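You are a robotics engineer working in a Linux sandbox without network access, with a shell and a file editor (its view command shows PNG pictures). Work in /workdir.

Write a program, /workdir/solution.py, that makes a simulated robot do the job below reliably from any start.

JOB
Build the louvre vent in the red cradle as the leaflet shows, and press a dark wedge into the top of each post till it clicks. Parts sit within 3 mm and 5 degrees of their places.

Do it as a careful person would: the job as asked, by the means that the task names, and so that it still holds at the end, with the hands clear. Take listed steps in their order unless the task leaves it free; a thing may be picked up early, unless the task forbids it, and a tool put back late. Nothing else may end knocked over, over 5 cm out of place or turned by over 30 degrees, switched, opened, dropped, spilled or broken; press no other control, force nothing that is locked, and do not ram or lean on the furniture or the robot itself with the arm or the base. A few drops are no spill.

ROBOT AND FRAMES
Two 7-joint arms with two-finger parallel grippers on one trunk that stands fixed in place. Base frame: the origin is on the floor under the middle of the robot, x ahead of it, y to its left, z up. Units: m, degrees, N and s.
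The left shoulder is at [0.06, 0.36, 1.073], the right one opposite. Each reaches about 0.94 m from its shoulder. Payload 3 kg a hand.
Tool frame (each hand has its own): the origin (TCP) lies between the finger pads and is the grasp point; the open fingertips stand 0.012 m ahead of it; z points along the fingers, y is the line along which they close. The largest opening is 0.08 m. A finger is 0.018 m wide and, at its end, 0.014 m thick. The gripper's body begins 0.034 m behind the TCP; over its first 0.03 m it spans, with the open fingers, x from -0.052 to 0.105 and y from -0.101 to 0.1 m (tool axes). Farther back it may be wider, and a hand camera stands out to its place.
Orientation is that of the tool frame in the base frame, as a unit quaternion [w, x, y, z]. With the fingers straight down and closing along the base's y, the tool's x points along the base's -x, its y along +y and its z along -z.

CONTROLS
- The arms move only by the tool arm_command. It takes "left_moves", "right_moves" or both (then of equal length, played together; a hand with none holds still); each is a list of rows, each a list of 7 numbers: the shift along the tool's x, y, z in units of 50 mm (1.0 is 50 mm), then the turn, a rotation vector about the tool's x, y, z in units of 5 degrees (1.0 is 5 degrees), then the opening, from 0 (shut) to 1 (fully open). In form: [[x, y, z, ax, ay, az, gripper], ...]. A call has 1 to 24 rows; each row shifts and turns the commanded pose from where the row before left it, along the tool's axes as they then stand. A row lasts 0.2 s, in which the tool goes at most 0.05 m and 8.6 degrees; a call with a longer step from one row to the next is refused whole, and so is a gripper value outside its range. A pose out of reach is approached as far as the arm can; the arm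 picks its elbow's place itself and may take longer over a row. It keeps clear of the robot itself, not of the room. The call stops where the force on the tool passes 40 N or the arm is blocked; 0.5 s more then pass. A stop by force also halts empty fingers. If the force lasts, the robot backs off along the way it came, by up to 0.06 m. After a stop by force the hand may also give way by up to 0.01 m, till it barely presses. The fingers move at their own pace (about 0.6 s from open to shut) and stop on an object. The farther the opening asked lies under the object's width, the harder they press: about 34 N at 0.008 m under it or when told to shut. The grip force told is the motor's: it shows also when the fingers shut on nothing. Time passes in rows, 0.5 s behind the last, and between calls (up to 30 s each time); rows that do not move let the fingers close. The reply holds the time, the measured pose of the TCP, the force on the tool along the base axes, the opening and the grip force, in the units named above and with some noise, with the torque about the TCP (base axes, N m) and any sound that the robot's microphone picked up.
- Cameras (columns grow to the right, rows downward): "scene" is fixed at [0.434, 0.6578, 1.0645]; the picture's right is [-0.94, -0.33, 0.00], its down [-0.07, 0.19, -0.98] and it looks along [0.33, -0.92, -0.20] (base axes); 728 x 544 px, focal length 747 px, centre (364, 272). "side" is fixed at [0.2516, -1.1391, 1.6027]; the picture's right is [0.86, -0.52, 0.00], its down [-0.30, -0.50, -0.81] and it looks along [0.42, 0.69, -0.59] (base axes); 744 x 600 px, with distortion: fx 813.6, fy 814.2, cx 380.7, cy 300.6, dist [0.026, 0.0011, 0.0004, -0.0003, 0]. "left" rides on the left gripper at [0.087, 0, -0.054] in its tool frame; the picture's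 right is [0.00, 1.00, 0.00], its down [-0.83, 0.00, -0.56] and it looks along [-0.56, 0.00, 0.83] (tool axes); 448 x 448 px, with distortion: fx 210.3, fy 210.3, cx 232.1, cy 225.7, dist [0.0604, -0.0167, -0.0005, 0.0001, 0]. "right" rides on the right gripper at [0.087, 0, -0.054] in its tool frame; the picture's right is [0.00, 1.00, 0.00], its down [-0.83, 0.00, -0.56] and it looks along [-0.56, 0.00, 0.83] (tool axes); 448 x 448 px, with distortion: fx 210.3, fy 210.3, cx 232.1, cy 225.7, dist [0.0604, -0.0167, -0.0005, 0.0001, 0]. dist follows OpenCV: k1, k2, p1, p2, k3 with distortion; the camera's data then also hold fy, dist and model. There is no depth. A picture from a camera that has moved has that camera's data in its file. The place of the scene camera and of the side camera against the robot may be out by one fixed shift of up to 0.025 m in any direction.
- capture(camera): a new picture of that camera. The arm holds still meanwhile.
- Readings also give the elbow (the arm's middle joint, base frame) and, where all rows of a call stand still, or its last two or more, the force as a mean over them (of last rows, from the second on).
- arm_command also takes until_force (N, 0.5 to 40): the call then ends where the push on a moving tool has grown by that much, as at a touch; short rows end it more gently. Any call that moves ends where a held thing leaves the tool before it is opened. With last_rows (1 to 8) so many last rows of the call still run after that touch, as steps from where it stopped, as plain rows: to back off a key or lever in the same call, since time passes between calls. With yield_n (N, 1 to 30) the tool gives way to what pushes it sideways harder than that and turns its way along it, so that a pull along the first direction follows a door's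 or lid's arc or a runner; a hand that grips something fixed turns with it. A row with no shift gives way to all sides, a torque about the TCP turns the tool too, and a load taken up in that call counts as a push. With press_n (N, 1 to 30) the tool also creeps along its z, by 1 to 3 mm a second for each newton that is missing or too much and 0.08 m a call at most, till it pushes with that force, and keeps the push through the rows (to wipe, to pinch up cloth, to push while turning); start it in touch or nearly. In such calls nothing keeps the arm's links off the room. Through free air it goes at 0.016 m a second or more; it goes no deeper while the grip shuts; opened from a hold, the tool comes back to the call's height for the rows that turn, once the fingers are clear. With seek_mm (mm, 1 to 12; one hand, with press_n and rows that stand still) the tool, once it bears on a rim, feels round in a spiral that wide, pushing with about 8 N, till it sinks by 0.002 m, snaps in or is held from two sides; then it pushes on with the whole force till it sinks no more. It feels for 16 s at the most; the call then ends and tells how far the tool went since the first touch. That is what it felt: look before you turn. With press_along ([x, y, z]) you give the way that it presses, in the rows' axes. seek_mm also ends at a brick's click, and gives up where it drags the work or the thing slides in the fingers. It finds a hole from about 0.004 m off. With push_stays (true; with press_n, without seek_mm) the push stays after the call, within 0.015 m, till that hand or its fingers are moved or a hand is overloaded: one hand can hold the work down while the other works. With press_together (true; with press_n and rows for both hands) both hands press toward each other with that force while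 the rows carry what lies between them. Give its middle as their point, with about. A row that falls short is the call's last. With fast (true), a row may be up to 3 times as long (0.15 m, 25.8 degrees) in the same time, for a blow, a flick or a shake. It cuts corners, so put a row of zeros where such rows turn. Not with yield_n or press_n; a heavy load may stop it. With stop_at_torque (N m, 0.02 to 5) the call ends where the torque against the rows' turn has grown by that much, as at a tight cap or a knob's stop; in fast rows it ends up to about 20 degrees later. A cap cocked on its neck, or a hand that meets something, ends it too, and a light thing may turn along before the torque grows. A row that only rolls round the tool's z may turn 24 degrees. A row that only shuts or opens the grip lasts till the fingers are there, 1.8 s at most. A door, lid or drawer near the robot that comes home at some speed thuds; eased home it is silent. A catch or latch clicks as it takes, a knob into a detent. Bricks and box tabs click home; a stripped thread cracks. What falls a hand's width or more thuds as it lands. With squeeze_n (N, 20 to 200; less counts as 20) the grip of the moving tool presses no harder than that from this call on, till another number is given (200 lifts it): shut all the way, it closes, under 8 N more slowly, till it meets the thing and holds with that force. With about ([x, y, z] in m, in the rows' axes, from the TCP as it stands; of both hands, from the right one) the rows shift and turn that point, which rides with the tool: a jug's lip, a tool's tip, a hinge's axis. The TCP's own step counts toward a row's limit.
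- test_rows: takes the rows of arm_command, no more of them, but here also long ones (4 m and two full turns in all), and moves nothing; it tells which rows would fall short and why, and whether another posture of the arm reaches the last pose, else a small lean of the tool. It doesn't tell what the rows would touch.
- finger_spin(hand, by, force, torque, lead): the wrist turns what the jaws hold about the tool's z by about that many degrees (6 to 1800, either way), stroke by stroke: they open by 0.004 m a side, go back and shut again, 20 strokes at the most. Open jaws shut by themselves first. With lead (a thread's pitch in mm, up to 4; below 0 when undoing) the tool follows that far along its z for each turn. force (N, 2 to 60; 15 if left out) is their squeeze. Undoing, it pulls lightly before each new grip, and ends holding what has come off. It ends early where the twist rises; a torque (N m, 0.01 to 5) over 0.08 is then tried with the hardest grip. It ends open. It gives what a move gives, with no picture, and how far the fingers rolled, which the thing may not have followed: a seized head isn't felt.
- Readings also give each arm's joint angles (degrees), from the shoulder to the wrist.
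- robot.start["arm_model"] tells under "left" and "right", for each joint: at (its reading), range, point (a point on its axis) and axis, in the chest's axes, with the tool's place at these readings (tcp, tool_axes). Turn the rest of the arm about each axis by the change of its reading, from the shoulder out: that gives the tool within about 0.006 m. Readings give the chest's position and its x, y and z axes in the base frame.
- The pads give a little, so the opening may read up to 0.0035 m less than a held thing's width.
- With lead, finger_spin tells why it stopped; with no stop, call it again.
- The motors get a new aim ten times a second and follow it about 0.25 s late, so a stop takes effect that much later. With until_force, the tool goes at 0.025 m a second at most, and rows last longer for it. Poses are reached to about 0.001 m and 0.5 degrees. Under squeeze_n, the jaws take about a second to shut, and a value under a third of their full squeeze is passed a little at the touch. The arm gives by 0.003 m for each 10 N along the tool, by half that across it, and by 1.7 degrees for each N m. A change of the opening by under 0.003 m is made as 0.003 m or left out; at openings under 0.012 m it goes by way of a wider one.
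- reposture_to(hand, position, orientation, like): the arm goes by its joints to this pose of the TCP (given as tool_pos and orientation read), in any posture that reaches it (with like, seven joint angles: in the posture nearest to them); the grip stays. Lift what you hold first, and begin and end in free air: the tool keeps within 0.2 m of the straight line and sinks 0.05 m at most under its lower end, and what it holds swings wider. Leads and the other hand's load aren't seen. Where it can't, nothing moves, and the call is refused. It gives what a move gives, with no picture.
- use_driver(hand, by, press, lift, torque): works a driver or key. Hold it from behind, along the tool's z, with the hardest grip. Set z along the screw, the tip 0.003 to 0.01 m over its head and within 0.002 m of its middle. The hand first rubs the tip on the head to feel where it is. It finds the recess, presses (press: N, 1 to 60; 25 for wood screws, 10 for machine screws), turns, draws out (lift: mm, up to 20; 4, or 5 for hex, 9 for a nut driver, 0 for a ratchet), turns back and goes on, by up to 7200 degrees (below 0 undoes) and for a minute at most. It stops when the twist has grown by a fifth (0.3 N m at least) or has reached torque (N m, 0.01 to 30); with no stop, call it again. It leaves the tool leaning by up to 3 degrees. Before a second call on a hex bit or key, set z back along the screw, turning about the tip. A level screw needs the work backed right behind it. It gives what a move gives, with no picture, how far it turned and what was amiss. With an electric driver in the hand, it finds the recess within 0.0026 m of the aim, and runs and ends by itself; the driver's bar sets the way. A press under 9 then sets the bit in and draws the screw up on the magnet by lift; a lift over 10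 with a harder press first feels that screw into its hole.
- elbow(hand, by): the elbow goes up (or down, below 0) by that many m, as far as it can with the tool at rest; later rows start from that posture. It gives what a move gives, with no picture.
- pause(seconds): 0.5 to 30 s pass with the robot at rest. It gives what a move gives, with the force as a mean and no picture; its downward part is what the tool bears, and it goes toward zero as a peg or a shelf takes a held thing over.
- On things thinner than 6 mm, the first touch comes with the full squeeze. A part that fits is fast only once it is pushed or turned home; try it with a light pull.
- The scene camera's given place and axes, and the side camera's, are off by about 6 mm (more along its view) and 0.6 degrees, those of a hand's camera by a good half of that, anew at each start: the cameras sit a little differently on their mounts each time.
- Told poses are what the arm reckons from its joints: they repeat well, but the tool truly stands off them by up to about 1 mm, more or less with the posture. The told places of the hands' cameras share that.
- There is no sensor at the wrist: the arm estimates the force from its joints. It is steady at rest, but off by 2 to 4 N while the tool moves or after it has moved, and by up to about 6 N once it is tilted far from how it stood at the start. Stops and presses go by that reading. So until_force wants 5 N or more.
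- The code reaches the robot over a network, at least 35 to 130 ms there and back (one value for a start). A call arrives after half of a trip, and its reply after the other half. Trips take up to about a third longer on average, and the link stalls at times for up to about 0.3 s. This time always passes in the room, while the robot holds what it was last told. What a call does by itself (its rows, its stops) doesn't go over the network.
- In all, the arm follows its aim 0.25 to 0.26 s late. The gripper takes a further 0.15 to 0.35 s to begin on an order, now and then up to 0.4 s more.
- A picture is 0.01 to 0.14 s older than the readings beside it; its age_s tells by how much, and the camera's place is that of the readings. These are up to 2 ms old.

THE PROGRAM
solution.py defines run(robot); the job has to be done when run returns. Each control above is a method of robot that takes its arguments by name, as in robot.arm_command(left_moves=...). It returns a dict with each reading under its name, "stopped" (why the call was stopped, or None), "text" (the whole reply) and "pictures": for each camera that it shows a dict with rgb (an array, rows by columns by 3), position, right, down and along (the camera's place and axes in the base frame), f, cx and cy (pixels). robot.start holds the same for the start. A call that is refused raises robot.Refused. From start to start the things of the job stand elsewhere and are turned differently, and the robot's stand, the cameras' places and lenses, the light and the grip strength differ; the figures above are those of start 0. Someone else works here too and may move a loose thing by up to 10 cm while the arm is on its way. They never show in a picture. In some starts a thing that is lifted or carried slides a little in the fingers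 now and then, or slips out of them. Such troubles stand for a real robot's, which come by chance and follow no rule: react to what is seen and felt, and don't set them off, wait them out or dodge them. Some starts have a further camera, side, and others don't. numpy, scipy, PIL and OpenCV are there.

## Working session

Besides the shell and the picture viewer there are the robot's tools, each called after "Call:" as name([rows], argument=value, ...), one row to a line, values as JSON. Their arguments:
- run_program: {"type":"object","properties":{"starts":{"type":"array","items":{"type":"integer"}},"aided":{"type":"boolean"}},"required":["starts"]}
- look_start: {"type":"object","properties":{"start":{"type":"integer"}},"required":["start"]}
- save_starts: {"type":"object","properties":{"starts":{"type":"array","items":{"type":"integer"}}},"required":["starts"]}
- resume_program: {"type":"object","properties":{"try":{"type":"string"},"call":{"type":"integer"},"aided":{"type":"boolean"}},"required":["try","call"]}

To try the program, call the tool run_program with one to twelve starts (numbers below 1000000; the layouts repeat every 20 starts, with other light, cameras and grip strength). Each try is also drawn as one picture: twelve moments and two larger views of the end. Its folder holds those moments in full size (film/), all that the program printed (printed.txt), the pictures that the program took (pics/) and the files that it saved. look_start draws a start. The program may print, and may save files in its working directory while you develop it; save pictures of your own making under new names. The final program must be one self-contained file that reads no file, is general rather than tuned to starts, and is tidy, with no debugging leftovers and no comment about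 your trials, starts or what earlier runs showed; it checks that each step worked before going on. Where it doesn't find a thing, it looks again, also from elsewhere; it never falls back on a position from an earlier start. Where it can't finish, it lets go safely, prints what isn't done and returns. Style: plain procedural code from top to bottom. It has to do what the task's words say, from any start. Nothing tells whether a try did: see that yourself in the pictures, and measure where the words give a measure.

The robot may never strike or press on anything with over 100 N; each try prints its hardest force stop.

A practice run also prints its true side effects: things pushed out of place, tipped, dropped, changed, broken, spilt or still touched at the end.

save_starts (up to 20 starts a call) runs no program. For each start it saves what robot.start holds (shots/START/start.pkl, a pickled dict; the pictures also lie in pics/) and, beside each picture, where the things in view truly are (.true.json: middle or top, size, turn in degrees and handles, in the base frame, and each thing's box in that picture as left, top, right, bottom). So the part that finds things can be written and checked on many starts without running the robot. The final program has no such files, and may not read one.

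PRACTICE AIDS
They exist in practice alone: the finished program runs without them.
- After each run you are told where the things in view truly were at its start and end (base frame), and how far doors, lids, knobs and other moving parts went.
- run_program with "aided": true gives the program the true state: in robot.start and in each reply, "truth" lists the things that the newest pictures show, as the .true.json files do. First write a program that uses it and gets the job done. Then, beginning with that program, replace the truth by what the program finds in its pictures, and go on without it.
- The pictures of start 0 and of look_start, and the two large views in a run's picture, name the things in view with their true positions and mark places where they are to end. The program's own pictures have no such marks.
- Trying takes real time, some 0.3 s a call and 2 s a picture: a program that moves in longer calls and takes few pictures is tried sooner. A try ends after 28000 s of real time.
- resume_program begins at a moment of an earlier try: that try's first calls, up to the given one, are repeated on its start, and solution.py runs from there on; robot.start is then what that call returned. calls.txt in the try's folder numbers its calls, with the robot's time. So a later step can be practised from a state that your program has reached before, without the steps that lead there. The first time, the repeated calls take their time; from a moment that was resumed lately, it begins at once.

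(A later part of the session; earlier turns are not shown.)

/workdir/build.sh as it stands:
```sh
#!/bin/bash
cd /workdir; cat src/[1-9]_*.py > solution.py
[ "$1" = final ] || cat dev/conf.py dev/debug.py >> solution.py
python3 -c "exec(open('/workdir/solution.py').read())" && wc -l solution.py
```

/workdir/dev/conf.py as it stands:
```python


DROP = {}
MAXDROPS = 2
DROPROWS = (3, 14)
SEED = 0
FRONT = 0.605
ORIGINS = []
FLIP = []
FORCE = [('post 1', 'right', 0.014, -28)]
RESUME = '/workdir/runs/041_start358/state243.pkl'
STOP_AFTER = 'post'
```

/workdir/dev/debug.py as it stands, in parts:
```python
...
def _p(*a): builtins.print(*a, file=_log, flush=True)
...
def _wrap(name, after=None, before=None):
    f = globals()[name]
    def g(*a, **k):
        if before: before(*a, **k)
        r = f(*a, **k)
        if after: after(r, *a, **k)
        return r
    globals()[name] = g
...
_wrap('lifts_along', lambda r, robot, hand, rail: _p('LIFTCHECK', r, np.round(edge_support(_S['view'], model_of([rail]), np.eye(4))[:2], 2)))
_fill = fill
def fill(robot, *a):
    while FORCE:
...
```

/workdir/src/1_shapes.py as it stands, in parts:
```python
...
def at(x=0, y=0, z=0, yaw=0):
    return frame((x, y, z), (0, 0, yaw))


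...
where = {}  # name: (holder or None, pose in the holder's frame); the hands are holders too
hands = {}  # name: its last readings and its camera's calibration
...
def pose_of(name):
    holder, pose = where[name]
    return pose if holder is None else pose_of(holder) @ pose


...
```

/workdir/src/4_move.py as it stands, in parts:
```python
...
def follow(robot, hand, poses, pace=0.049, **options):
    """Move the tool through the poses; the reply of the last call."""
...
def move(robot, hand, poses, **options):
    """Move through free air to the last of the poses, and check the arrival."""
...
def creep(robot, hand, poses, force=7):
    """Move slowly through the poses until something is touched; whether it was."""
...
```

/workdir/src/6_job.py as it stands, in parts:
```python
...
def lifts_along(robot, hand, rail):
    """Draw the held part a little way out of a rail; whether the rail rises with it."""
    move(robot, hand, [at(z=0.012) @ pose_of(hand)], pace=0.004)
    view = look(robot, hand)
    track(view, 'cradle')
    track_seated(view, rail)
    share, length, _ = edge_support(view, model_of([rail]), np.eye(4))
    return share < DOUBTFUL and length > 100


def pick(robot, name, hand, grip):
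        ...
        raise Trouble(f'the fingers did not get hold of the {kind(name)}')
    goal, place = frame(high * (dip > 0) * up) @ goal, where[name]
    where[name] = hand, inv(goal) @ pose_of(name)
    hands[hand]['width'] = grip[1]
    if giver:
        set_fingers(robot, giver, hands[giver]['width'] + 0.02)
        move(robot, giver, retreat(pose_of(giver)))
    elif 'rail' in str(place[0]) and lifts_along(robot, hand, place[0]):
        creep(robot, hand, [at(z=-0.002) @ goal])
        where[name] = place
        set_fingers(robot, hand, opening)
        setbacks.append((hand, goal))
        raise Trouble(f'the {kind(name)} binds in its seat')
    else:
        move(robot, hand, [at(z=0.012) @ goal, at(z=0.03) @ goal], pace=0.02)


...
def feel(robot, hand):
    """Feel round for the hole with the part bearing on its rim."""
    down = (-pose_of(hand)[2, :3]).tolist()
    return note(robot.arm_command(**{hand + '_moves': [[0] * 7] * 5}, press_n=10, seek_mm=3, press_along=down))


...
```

```bash
cd /workdir && head -50 runs/042_start358/log.txt | cut -c1-160
```

```text
PICK 0 t=0 post 1 right w14 lean -28 x0 z115 [0.7637 -0.0829 0.7684|-0.0 0.1 130.5]
    travel 1 right [ 0.764 -0.083  0.927] q [-6.9, 40.7, 30.7, 97.8, -20.1, 20.8, -10.3] est [  0.586  21.128 -37.379]
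   look 2 right t=485 faint 32
     fit cradle      0.83 (e0.84 c0.80 L3686) d [0.1 1.3 0.5] mm [ 0.1 -0.  -0.1] deg
     discover cradle right 0.82 [0.8382 -0.1682 0.7394|0.0 -0.0 -49.7]
     fit bottom rail 0.82 (e0.91 c0.52 L663) d [ 0.3 -0.1  0. ] mm [-0.   0.  -0.1] deg
     fit post 1      0.85 (e0.87 c0.83 L606) d [0.1 0.1 0.4] mm [-0.1  0.1 -0.2] deg
    follow 4 right err [ 0.3 -0.7  0. ] [ 0.1 -0.1 -0.2] F [-0.6  1.   0.4] o 0.0257 
    fingers right 0 -> 0.0139 27.7 [-1.1  1.6  0.7]
   look 7 right t=495 faint 30
     fit cradle      0.76 (e0.76 c0.78 L2959) d [ 0.1 -0.2  0.7] mm [ 0.1 -0.   0. ] deg
     fit bottom rail 0.66 (e0.74 c0.50 L617) d [ 0.4 -0.   0.1] mm [ 0.  0. -0.] deg
LIFTCHECK False [  0.74 617.36]
INSERT 8 t=497 post 1 ('bottom rail', 0)
    travel 9 right [ 0.911 -0.254  1.013] q [-12.7, 58.4, 34.2, 52.2, -14.1, 51.5, -33.1] est [  0.702  52.205 -45.395]
   look 10 right t=499 faint 27
     fit post 1      0.79 (e0.81 c0.75 L603) d [0.1 0.2 0.2] mm [-0.1 -0.2 -0.1] deg
     fit cradle      0.83 (e0.83 c0.80 L1871) d [-0.3  0.1 -0.3] mm [0.  0.3 0.1] deg
     discover cradle right 0.82 [0.8381 -0.1680 0.7390|0.2 0.2 -49.6]
     fit bottom rail 0.70 (e0.71 c0.78 L626) d [ 0.4 -0.1  0.1] mm [ 0. -0. -0.] deg
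   look 12 right t=504 faint 25
     fit post 1      0.66 (e0.76 c0.48 L603) d [-0.2 -0.1 -0.1] mm [ 0.1  0.4 -0. ] deg
     fit cradle      0.78 (e0.86 c0.51 L2270) d [-0.8  0.6  0.2] mm [-0.   0.3  0.1] deg
     fit bottom rail 0.52 (e0.80 c0.26 L580) d [ 0.3 -0.1  0.3] mm [-0.  0. -0.] deg
    follow 13 right err [-0.  -0.3  3.9] [-0.1  0.1 -0.2] F [-2.4 -0.2  3.5] o 0.0139 
   look 14 right t=507 faint 22
     fit post 1      0.67 (e0.84 c0.41 L597) d [ 0.  -0.3  0.3] mm [-0.  -0.1  0.1] deg
    fingers right 0.02 -> 0.0201 0.1 [-1.1  0.1 -0.7]
    follow 16 right err [-0.6 -0.4 -3.4] [-0.  0.  0.] F [ 0.1  0.3 -0.3] o 0.0201 
   look 17 right t=510 faint 26
     fit cradle      0.82 (e0.83 c0.61 L2770) d [0.4 0.4 0.1] mm [ 0.1  0.1 -0.1] deg
     fit bottom rail 0.47 (e0.71 c0.27 L518) d [ 0.1 -0.   0.3] mm [ 0.  0. -0.] deg
     fit post 1      0.84 (e0.86 c0.88 L626) d [0.  0.2 0.6] mm [-0.2  0.1 -0.1] deg
PICK 17 t=510 post 2 right w44 lean -12 x0 z94 [0.7302 0.0361 0.7510|-0.1 0.1 -90.1]
    travel 18 right [0.73  0.036 0.921] q [4.6, 54.6, 37.4, 69.1, -22.2, 58.5, -52.1] est [  0.67   56.906 -67.807]
   look 19 right t=513 faint 24
     fit rack        0.86 (e0.87 c0.98 L1691) d [-0.4 -0.7  0.5] mm [ 0.1 -0.  -0. ] deg
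     discover rack right 0.86 [0.7698 0.1264 0.7397|0.1 -0.0 -90.2]
     fit post 2      0.85 (e0.87 c0.99 L507) d [-0.   0.   0.1] mm [-0.   0.   0.1] deg
    follow 21 right err [-0.1  0.1  0.1] [0.1 0.3 0.1] F [-0.6 -0.6 -0.8] o 0.0657 
    fingers right 0 -> 0.0436 28.2 [ 0.1 -1.5 -0.8]
INSERT 23 t=522 post 2 ('bottom rail', 1)
    travel 24 right [ 0.765 -0.081  1.001] q [18.6, 41.2, 8.1, 69.5, -18.3, 67.3, 80.8] est [ 0.67  66.424 78.087]
   look 25 right t=526 faint 21
     fit post 2      0.71 (e0.72 c0.79 L740) d [-0.4  0.2  1.3] mm [-0.   0.2 -0. ] deg
     fit cradle      0.91 (e0.92 c0.67 L1222) d [ 0.7 -2.2 -0.2] mm [ 0.1 -0.   0.1] deg
     discover cradle right 0.79 [0.8373 -0.1688 0.7394|0.1 -0.0 -49.4]
     fit bottom rail 0.62 (e0.82 c0.38 L327) d [-0.1  0.2 -0. ] mm [-0.   0.   0.1] deg
   look 27 right t=532 faint 18
     fit post 2      0.77 (e0.78 c0.79 L721) d [ 0.1  0.1 -0.4] mm [ 0.  -0.2  0. ] deg
```

```bash
cd /workdir && python3 - <<'EOF'
p='dev/debug.py'; s=open(p).read()
s=s.replace("_fill = fill\n","""def _nudge(robot, hand, rail):
    if NUDGE: follow(robot, hand, [pose_of(hand) @ at(y=NUDGE.pop(0))]); _p('>>> TESTNUDGE', hands[hand]['force'])
_wrap('lifts_along', None, _nudge)
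_fill = fill
""")
open(p,'w').write(s)
EOF
sed -i "s/^FORCE = .*/FORCE = [('post 1', 'right', 0.014, -28)] * 2\nNUDGE = [0.004, -0.004]/" dev/conf.py; ./build.sh
```

```text
1798 solution.py
```

Call:
resume_program(try="041_start358", call=243)

```text
start 358: the program ran to its end; ended at 560 s after 38 calls; force stops 0; side effects: none; picture: runs/043_start358/film.png
truly, at the start (base frame, m): red vent cradle middle [0.837, -0.168, 0.755], turned -49.0 degrees; dark bottom rail middle [0.8, -0.462, 0.762], turned -9.0 degrees; light top rail middle [0.84, -0.585, 0.759], turned 151.0 degrees; pale slat middle [0.81, 0.213, 0.804], turned -45.0 degrees; pale slat middle [0.81, 0.169, 0.804], turned -45.0 degrees; pale slat middle [0.81, 0.125, 0.804], turned -45.0 degrees; pale slat middle [0.81, 0.081, 0.804], turned -45.0 degrees; pale slat middle [0.81, 0.037, 0.804], turned -45.0 degrees; tenoned post middle [0.734, 0.349, 0.764], turned -89.0 degrees; tenoned post middle [0.73, 0.035, 0.812], turned -90.0 degrees; dark wedge middle [0.73, 0.15, 0.773], turned -90.0 degrees; dark wedge middle [0.73, 0.1, 0.773], turned -90.0 degrees; slat rack middle [0.77, 0.125, 0.754], turned -90.0 degrees; vent rail board middle [0.794, -0.503, 0.744], turned -99.0 degrees
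truly, at the end (base frame, m): red vent cradle middle [0.837, -0.168, 0.755], turned -49.0 degrees; dark bottom rail middle [0.835, -0.166, 0.778], turned -49.0 degrees; light top rail middle [0.84, -0.585, 0.759], turned 151.0 degrees; pale slat middle [0.858, -0.194, 0.829], turned -4.0 degrees; pale slat middle [0.814, -0.143, 0.831], turned -4.0 degrees; pale slat middle [0.792, -0.117, 0.833], turned -4.0 degrees; pale slat middle [0.836, -0.168, 0.83], turned -4.0 degrees; pale slat middle [0.88, -0.22, 0.827], turned -4.0 degrees; tenoned post middle [0.763, -0.082, 0.839], turned -49.0 degrees; tenoned post middle [0.91, -0.253, 0.83], turned -49.0 degrees; dark wedge middle [0.73, 0.15, 0.773], turned -90.0 degrees; dark wedge middle [0.73, 0.1, 0.773], turned -90.0 degrees
the post binds in its seat
the cradle is not where it was
The vent is built.
```

```bash
cd /workdir && head -50 runs/043_start358/log.txt | cut -c1-160
```

```text
PICK 0 t=0 post 1 right w14 lean -28 x0 z115 [0.7637 -0.0829 0.7684|-0.0 0.1 130.5]
    travel 1 right [ 0.764 -0.083  0.927] q [-6.9, 40.7, 30.7, 97.8, -20.1, 20.8, -10.3] est [  0.586  21.128 -37.379]
   look 2 right t=485 faint 32
     fit cradle      0.84 (e0.84 c0.80 L3686) d [0.  1.3 0.5] mm [ 0.  -0.  -0.1] deg
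     discover cradle right 0.83 [0.8381 -0.1682 0.7394|0.1 -0.0 -49.6]
     fit bottom rail 0.85 (e0.90 c0.56 L664) d [ 0.3 -0.   0. ] mm [-0.   0.  -0.1] deg
     fit post 1      0.88 (e0.89 c0.84 L606) d [0.1 0.1 0.4] mm [-0.1  0.1 -0.1] deg
    follow 4 right err [-0.7  0.5  0. ] [ 0.1 -0.1 -0.3] F [-0.9  0.9  0.1] o 0.0257 
    fingers right 0 -> 0.0139 27.7 [-0.5  1.1 -0.3]
    follow 6 right err [ 1.9 -1.7  0.1] [-0.3 -0.4  0.3] F [ 2.4 -2.4 -0.1] o 0.0139 
>>> TESTNUDGE [ 2.4 -2.4 -0.1]
    follow 7 right err [-2.   1.9 -0.7] [0.8 0.4 0.1] F [-0.5  1.8 -2.7] o 0.0139 
   look 8 right t=496 faint 29
     fit cradle      0.39 (e0.40 c0.60 L2885) d [-0.6  0.1 -0.4] mm [-0.  -0.1 -0. ] deg
     discover cradle right 0.18 [0.9586 -0.1537 0.7392|0.1 -0.0 0.7]
     fit bottom rail 0.06 (e0.08 c0.34 L607) d [-0.   0.2 -0.1] mm [-0.   0.   0.1] deg
LIFTCHECK True [  0.08 607.31]
    follow 9 right err [-1.9  2.7 11.7] [0.5 0.  0.2] F [-0.3 -0.3  0.9] o 0.0139 TOUCH
    fingers right 0.026000000000000002 -> 0.0261 0.0 [-1.2  0.8  0.8]
>>> the post binds in its seat
PICK 13 t=505 post 1 right w14 lean -28 x0 z115 [0.7646 -0.0823 0.7685|-0.3 -0.1 130.3]
    travel 14 right [ 0.764 -0.082  0.927] q [18.2, 36.1, 3.9, 97.7, 18.5, 20.4, -35.2] est [  0.588  21.05  -36.447]
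   look 15 right t=506 faint 32
     fit cradle      0.35 (e0.37 c0.55 L3681) d [ 0.1  0.3 -0.1] mm [-0.  -0.   0.1] deg
     discover cradle right 0.13 [0.9318 -0.1587 0.7388|0.1 -0.1 -11.2]
>>> the cradle is not where it was
FIND 17 cradle
    travel 18 right [ 0.74  -0.168  0.949] q [27.3, 35.6, -14.5, 86.4, 9.5, 59.2, 10.5] est [ 0.625 58.723 15.986]
   look 19 right t=514 faint 19
     discover cradle right 0.57 [0.8377 -0.1684 0.7390|0.0 -0.1 -49.5]
     locate cradle 0.57 None
    travel 20 right [ 0.74  -0.038  0.949] q [35.6, 45.6, -15.4, 69.7, 12.1, 66.3, 44.6] est [ 0.67  65.815 50.213]
   look 21 right t=519 faint 21
     fit rack        0.82 (e0.83 c0.97 L1826) d [ 0.9 -0.1 -0.1] mm [-0.1 -0.  -0. ] deg
     discover cradle right 0.67 [0.8379 -0.1693 0.7394|0.1 -0.0 -49.9]
     locate cradle 0.67 None
     confirm 0.67 [0.8379 -0.1693 0.7394|0.1 -0.0 -49.9]
PICK 21 t=519 post 2 right w14 lean -28 x0 z115 [0.7300 0.0352 0.7512|-0.1 0.2 -90.1]
    travel 22 right [0.73  0.035 0.925] q [50.6, 42.8, -22.8, 89.5, -1.8, 27.1, 37.7] est [ 0.618 30.178 52.278]
   look 23 right t=524 faint 29
     fit rack        0.84 (e0.84 c0.90 L2184) d [-0.6  0.3  0.6] mm [-0.  -0.  -0.1] deg
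     discover rack right 0.83 [0.7705 0.1257 0.7396|-0.1 0.0 -90.3]
     fit post 2      0.89 (e0.90 c0.81 L584) d [ 0.  -0.   0.2] mm [-0.   0.1 -0. ] deg
    follow 25 right err [ 1.1 -0.3 -0.6] [0.  0.3 0. ] F [ 0.9  0.7 -0.1] o 0.036 
    fingers right 0 -> 0.0139 28.8 [ 1.   0.4 -0.1]
INSERT 27 t=532 post 2 ('bottom rail', 0)
    travel 28 right [ 0.91  -0.256  1.022] q [2.2, 53.2, 4.3, 52.4, 16.2, 52.3, -43.7] est [  0.702  52.701 -44.974]
   look 29 right t=535 faint 27
     fit post 2      0.75 (e0.76 c0.64 L591) d [-0.2  0.1  2.4] mm [-0.   0.2 -0. ] deg
     fit cradle      0.55 (e0.55 c0.79 L1846) d [-3.4  1.7  0.4] mm [-0.1 -0.1  0.2] deg
```

```bash
cd /workdir && python3 - <<'EOF'
p='src/6_job.py'; s=open(p).read()
s=s.replace('''    """Draw the held part a little way out of a rail; whether the rail rises with it."""
    move(robot, hand, [at(z=0.012) @ pose_of(hand)], pace=0.004)
''','''    """Draw the held part up from a rail, by less than the cradle is deep; whether the rail rises with it."""
    move(robot, hand, [at(z=0.007) @ pose_of(hand)], pace=0.003)
''')
a="""        move(robot, hand, [at(z=0.012) @ goal, at(z=0.03) @ goal], pace=0.02)
"""
assert a in s
s=s.replace(a,"""        move(robot, hand, [at(z=z) @ goal for z in (0.01, 0.015, 0.02, 0.03)])
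""")
open(p,'w').write(s)
EOF
./build.sh
```

```text
1798 solution.py
```

Call:
resume_program(try="041_start358", call=243)

```text
start 358: the program ran to its end; ended at 516 s after 16 calls; force stops 0; side effects: none; picture: runs/044_start358/film.png
truly, at the start (base frame, m): red vent cradle middle [0.837, -0.168, 0.755], turned -49.0 degrees; dark bottom rail middle [0.8, -0.462, 0.762], turned -9.0 degrees; light top rail middle [0.84, -0.585, 0.759], turned 151.0 degrees; pale slat middle [0.81, 0.213, 0.804], turned -45.0 degrees; pale slat middle [0.81, 0.169, 0.804], turned -45.0 degrees; pale slat middle [0.81, 0.125, 0.804], turned -45.0 degrees; pale slat middle [0.81, 0.081, 0.804], turned -45.0 degrees; pale slat middle [0.81, 0.037, 0.804], turned -45.0 degrees; tenoned post middle [0.734, 0.349, 0.764], turned -89.0 degrees; tenoned post middle [0.73, 0.035, 0.812], turned -90.0 degrees; dark wedge middle [0.73, 0.15, 0.773], turned -90.0 degrees; dark wedge middle [0.73, 0.1, 0.773], turned -90.0 degrees; slat rack middle [0.77, 0.125, 0.754], turned -90.0 degrees; vent rail board middle [0.794, -0.503, 0.744], turned -99.0 degrees
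truly, at the end (base frame, m): red vent cradle middle [0.837, -0.168, 0.755], turned -49.0 degrees; dark bottom rail middle [0.763, -0.153, 0.782], turned 5.0 degrees; light top rail middle [0.84, -0.585, 0.759], turned 151.0 degrees; pale slat middle [0.786, -0.158, 0.84], turned 51.0 degrees; pale slat middle [0.72, -0.163, 0.826], turned 51.0 degrees; pale slat middle [0.686, -0.166, 0.819], turned 51.0 degrees; pale slat middle [0.753, -0.161, 0.833], turned 51.0 degrees; pale slat middle [0.819, -0.155, 0.846], turned 51.0 degrees; tenoned post middle [0.642, -0.171, 0.815], turned 5.0 degrees; tenoned post middle [0.73, 0.035, 0.812], turned -90.0 degrees; dark wedge middle [0.73, 0.15, 0.773], turned -90.0 degrees; dark wedge middle [0.73, 0.1, 0.773], turned -90.0 degrees
Not done, because the cradle is not where it was: bottom rail on cradle, slat on bottom rail, post on bottom rail
```

```bash
cd /workdir && grep -v "discover\|travel" runs/044_start358/log.txt | head -50 | cut -c1-160
```

```text
PICK 0 t=0 post 1 right w14 lean -28 x0 z115 [0.7637 -0.0829 0.7684|-0.0 0.1 130.5]
   look 2 right t=485 faint 33
     fit cradle      0.83 (e0.83 c0.79 L3687) d [0.1 1.3 0.5] mm [ 0.1 -0.  -0.1] deg
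     fit bottom rail 0.84 (e0.89 c0.56 L663) d [ 0.3 -0.1  0. ] mm [-0.   0.  -0.1] deg
     fit post 1      0.87 (e0.88 c0.78 L606) d [0.1 0.1 0.4] mm [-0.1  0.1 -0.2] deg
    follow 4 right err [0.1 0.  0.5] [ 0.  -0.1 -0.2] F [-0.6  0.6  0. ] o 0.0257 
    fingers right 0 -> 0.0139 28.1 [-0.5  0.7  0.2]
    follow 6 right err [ 1.6 -2.1  0. ] [-0.5 -0.2  0.2] F [ 1.4 -2.3  0. ] o 0.0139 
>>> TESTNUDGE [ 1.4 -2.3  0. ]
    follow 7 right err [-0.8  0.9 -2.1] [ 0.  -0.1  0.1] F [ 1.9 -3.5 -4.6] o 0.0139 
   look 8 right t=495 faint 28
     fit cradle      0.55 (e0.55 c0.74 L2899) d [ 0.  -0.2  0.3] mm [ 0.1 -0.1 -0. ] deg
     fit bottom rail 0.44 (e0.59 c0.36 L608) d [ 0.1 -1.6  1.2] mm [ 0.4 -0.2 -0.3] deg
LIFTCHECK False [  0.59 608.41]
    follow 9 right err [-0.5  0.3  1.9] [ 0.2  0.3 -0.5] F [-1.1 -0.1 -3.8] o 0.0139 
INSERT 9 t=500 post 1 ('bottom rail', 0)
   look 11 right t=503 faint 26
     fit post 1      0.77 (e0.78 c0.72 L620) d [-0.4  0.3 -0.6] mm [ 0.3  0.5 -0.2] deg
     fit cradle      0.09 (e0.16 c0.14 L2031) d [-2.5  3.7  0.3] mm [-0.  -0.   0.2] deg
>>> Not done, because the cradle is not where it was: bottom rail on cradle, slat on bottom rail, post on bottom rail
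SETDOWN post 1
    follow 12 right err [-0.4  0.   2.5] [-0.3 -0.3  0. ] F [-0.1  0.1  0. ] o 0.0139 
    follow 13 right err [-0.7 -0.1 55.4] [-0.8 -0.2 -0.3] F [ 0.9  0.1 -0.1] o 0.0139 TOUCH
    fingers right 0.034 -> 0.034 0.1 [ 0.7 -0.1  0.3]
  END left None 
  END right None 
  END leaflet None [1.0255 -0.2011 0.7780|-0.0 -0.0 -90.1]
  END cradle None [0.8381 -0.1684 0.7566|0.0 -0.1 -49.7]
  END rack None [0.7746 0.1259 0.7578|-0.0 0.0 -90.2]
  END slat 1 bottom rail [0.8614 -0.1930 0.8251|-0.3 0.2 -4.9]
  END slat 2 bottom rail [0.8175 -0.1405 0.8258|-0.7 0.1 -4.9]
  END slat 3 bottom rail [0.7958 -0.1150 0.8253|-0.3 0.2 -4.9]
  END slat 4 bottom rail [0.8396 -0.1670 0.8251|-0.3 0.3 -4.9]
  END slat 5 bottom rail [0.8832 -0.2191 0.8253|-0.2 0.1 -4.6]
  END wedge 1 rack [0.7305 0.1511 0.7724|-0.1 -0.0 -90.2]
  END wedge 2 rack [0.7304 0.1010 0.7724|0.0 0.1 -90.1]
  END top rail None [0.8439 -0.5909 0.7522|-1.6 0.8 150.9]
  END bottom rail cradle [0.8394 -0.1673 0.7771|0.3 0.3 130.1]
  END post 1 None [0.6543 -0.1008 0.8002|0.0 0.0 0.0]
  END post 2 rack [0.7303 0.0360 0.8120|-0.1 0.1 -90.1]
robot time 516 real 57 cpu 11 calls 16
```

```bash
cd /workdir && python3 - <<'EOF'
p='src/6_job.py'; s=open(p).read()
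s=s.replace('''    """Draw the held part up from a rail, by less than the cradle is deep; whether the rail rises with it."""
    move(robot, hand, [at(z=0.007) @ pose_of(hand)], pace=0.003)
''','''    """Draw the held part a little way out of a rail; whether the rail rises with it."""
    move(robot, hand, [at(z=0.013) @ pose_of(hand)], pace=0.004)
''')
s=s.replace("""        move(robot, hand, [at(z=z) @ goal for z in (0.01, 0.015, 0.02, 0.03)])
""","""        move(robot, hand, [at(z=0.013) @ goal, at(z=0.03) @ goal], pace=0.02)
""")
s=s.replace("""        creep(robot, hand, [at(z=-0.002) @ goal])
        where[name] = place
""","""        creep(robot, hand, [at(z=-0.002) @ goal])
        if (pose_of(hand) - goal)[2, 3] > 0.004:
            feel(robot, hand)
        where[name] = place
""")
open(p,'w').write(s)
EOF
./build.sh
```

```text
1800 solution.py
```

Call:
resume_program(try="041_start358", call=243)

```text
start 358: the program ran to its end; ended at 573 s after 48 calls; force stops 0; side effects: none; picture: runs/045_start358/film.png
truly, at the start (base frame, m): red vent cradle middle [0.837, -0.168, 0.755], turned -49.0 degrees; dark bottom rail middle [0.8, -0.462, 0.762], turned -9.0 degrees; light top rail middle [0.84, -0.585, 0.759], turned 151.0 degrees; pale slat middle [0.81, 0.213, 0.804], turned -45.0 degrees; pale slat middle [0.81, 0.169, 0.804], turned -45.0 degrees; pale slat middle [0.81, 0.125, 0.804], turned -45.0 degrees; pale slat middle [0.81, 0.081, 0.804], turned -45.0 degrees; pale slat middle [0.81, 0.037, 0.804], turned -45.0 degrees; tenoned post middle [0.734, 0.349, 0.764], turned -89.0 degrees; tenoned post middle [0.73, 0.035, 0.812], turned -90.0 degrees; dark wedge middle [0.73, 0.15, 0.773], turned -90.0 degrees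; dark wedge middle [0.73, 0.1, 0.773], turned -90.0 degrees; slat rack middle [0.77, 0.125, 0.754], turned -90.0 degrees; vent rail board middle [0.794, -0.503, 0.744], turned -99.0 degrees
truly, at the end (base frame, m): red vent cradle middle [0.837, -0.168, 0.755], turned -49.0 degrees; dark bottom rail middle [0.837, -0.169, 0.773], turned -49.0 degrees; light top rail middle [0.84, -0.585, 0.759], turned 151.0 degrees; pale slat middle [0.859, -0.194, 0.825], turned -4.0 degrees; pale slat middle [0.815, -0.143, 0.825], turned -4.0 degrees; pale slat middle [0.793, -0.117, 0.825], turned -4.0 degrees; pale slat middle [0.837, -0.169, 0.825], turned -4.0 degrees; pale slat middle [0.882, -0.22, 0.825], turned -4.0 degrees; tenoned post middle [0.911, -0.254, 0.829], turned -49.0 degrees; tenoned post middle [0.763, -0.083, 0.829], turned 130.0 degrees; dark wedge middle [0.73, 0.15, 0.773], turned -90.0 degrees; dark wedge middle [0.73, 0.1, 0.773], turned -90.0 degrees
the post binds in its seat
The vent is built.
```

```bash
cd /workdir && grep -v "discover\|travel" runs/045_start358/log.txt | head -44 | cut -c1-160
```

```text
PICK 0 t=0 post 1 right w14 lean -28 x0 z115 [0.7637 -0.0829 0.7684|-0.0 0.1 130.5]
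   look 2 right t=485 faint 32
     fit cradle      0.84 (e0.84 c0.80 L3686) d [0.  1.3 0.5] mm [ 0.  -0.  -0.1] deg
     fit bottom rail 0.85 (e0.90 c0.56 L664) d [ 0.3 -0.   0. ] mm [-0.   0.  -0.1] deg
     fit post 1      0.88 (e0.89 c0.84 L606) d [0.1 0.1 0.4] mm [-0.1  0.1 -0.1] deg
    follow 4 right err [ 0.2 -0.8 -0.2] [-0.1 -0.1 -0.3] F [-0.7  0.6  0.6] o 0.0257 
    fingers right 0 -> 0.0139 27.7 [-1.   1.4  0. ]
    follow 6 right err [ 1.6 -1.7  0. ] [-0.4 -0.4  0.1] F [ 2.6 -2.1 -0.4] o 0.0139 
>>> TESTNUDGE [ 2.6 -2.1 -0.4]
    follow 7 right err [-1.6  2.5 -0.6] [0.8 0.4 0.2] F [-1.3  1.5 -3.4] o 0.0139 
   look 8 right t=496 faint 29
     fit cradle      0.37 (e0.38 c0.60 L2884) d [-0.4  0.3 -0.4] mm [-0.  -0.1  0. ] deg
     fit bottom rail 0.07 (e0.09 c0.42 L606) d [ 0.  -0.2  0.1] mm [ 0.  -0.  -0.1] deg
LIFTCHECK True [  0.09 606.42]
    follow 9 right err [-1.4  1.2 11.4] [0.4 0.1 0.1] F [-1.1  1.  -1. ] o 0.0139 TOUCH
    feel [ 2.3 -0.6 -9.5] F [-1.7  0.3  0.1] it sank and bears again, or is held from two sides; the comm
    fingers right 0.026000000000000002 -> 0.0261 0.0 [-1.   0.  -0.6]
>>> the post binds in its seat
PICK 14 t=513 post 1 right w14 lean -28 x0 z115 [0.7651 -0.0819 0.7690|-0.2 -0.1 130.1]
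   look 16 right t=514 faint 32
     fit cradle      0.81 (e0.82 c0.74 L3567) d [-0.2 -0.2  0.4] mm [ 0.2 -0.1 -0.1] deg
     fit bottom rail 0.80 (e0.88 c0.52 L669) d [ 0.1 -0.2  0.1] mm [ 0.1  0.  -0. ] deg
     fit post 1      0.85 (e0.86 c0.65 L616) d [0.2 0.1 0.4] mm [-0.1  0.1 -0.3] deg
    follow 18 right err [-0.5  0.4  0.4] [ 0.  -0.2 -0. ] F [-0.7  0.3  0. ] o 0.0261 
    fingers right 0 -> 0.0139 27.8 [-0.7  0.2  0. ]
    follow 20 right err [-1.2  2.  -0. ] [0.3 0.5 0.1] F [-4.1  2.6  0.7] o 0.0139 
>>> TESTNUDGE [-4.1  2.6  0.7]
   look 22 right t=524 faint 29
     fit cradle      0.74 (e0.74 c0.78 L2957) d [ 0.6 -0.1  0.2] mm [0.2 0.2 0. ] deg
     fit bottom rail 0.61 (e0.70 c0.47 L618) d [ 0.5 -0.2  0. ] mm [0. 0. 0.] deg
LIFTCHECK False [  0.7  618.64]
INSERT 23 t=526 post 1 ('bottom rail', 0)
   look 25 right t=528 faint 27
     fit post 1      0.76 (e0.77 c0.74 L604) d [0.1 0.2 0.2] mm [ 0.1  0.1 -0.1] deg
     fit cradle      0.83 (e0.83 c0.75 L1868) d [-0.4 -0.3 -0.3] mm [-0.   0.3  0.1] deg
     fit bottom rail 0.66 (e0.74 c0.50 L627) d [ 0.5 -0.   0.1] mm [0.  0.  0.1] deg
   look 27 right t=533 faint 25
     fit post 1      0.76 (e0.78 c0.59 L613) d [-0.1  0.1 -0.1] mm [ 0.1  0.2 -0.1] deg
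     fit cradle      0.73 (e0.81 c0.51 L2259) d [-0.2  1.1 -0.3] mm [0.1 0.1 0.1] deg
     fit bottom rail 0.60 (e0.75 c0.42 L572) d [0.3 0.  0.2] mm [-0.  0. -0.] deg
    follow 28 right err [0.5 0.2 4.2] [0.2 0.1 0.1] F [-1.7  0.5  0.2] o 0.0139 TOUCH
   look 29 right t=537 faint 22
     fit post 1      0.70 (e0.83 c0.46 L599) d [ 0.  -0.1  0.1] mm [-0.1  0.1  0. ] deg
    fingers right 0.02 -> 0.0201 0.0 [-1.8  0.5  0.3]
```

```bash
cd /workdir && cat > dev/conf.py <<'EOF'


DROP = {}
MAXDROPS = 2
DROPROWS = (3, 14)
SEED = 0
FRONT = 0.605
ORIGINS = []
FLIP = []
FORCE = []
NUDGE = []
RESUME = None
STOP_AFTER = None
EOF
cp -r src bak/src_045 && ./build.sh && awk 'length>120' src/*
```

```text
1800 solution.py
```

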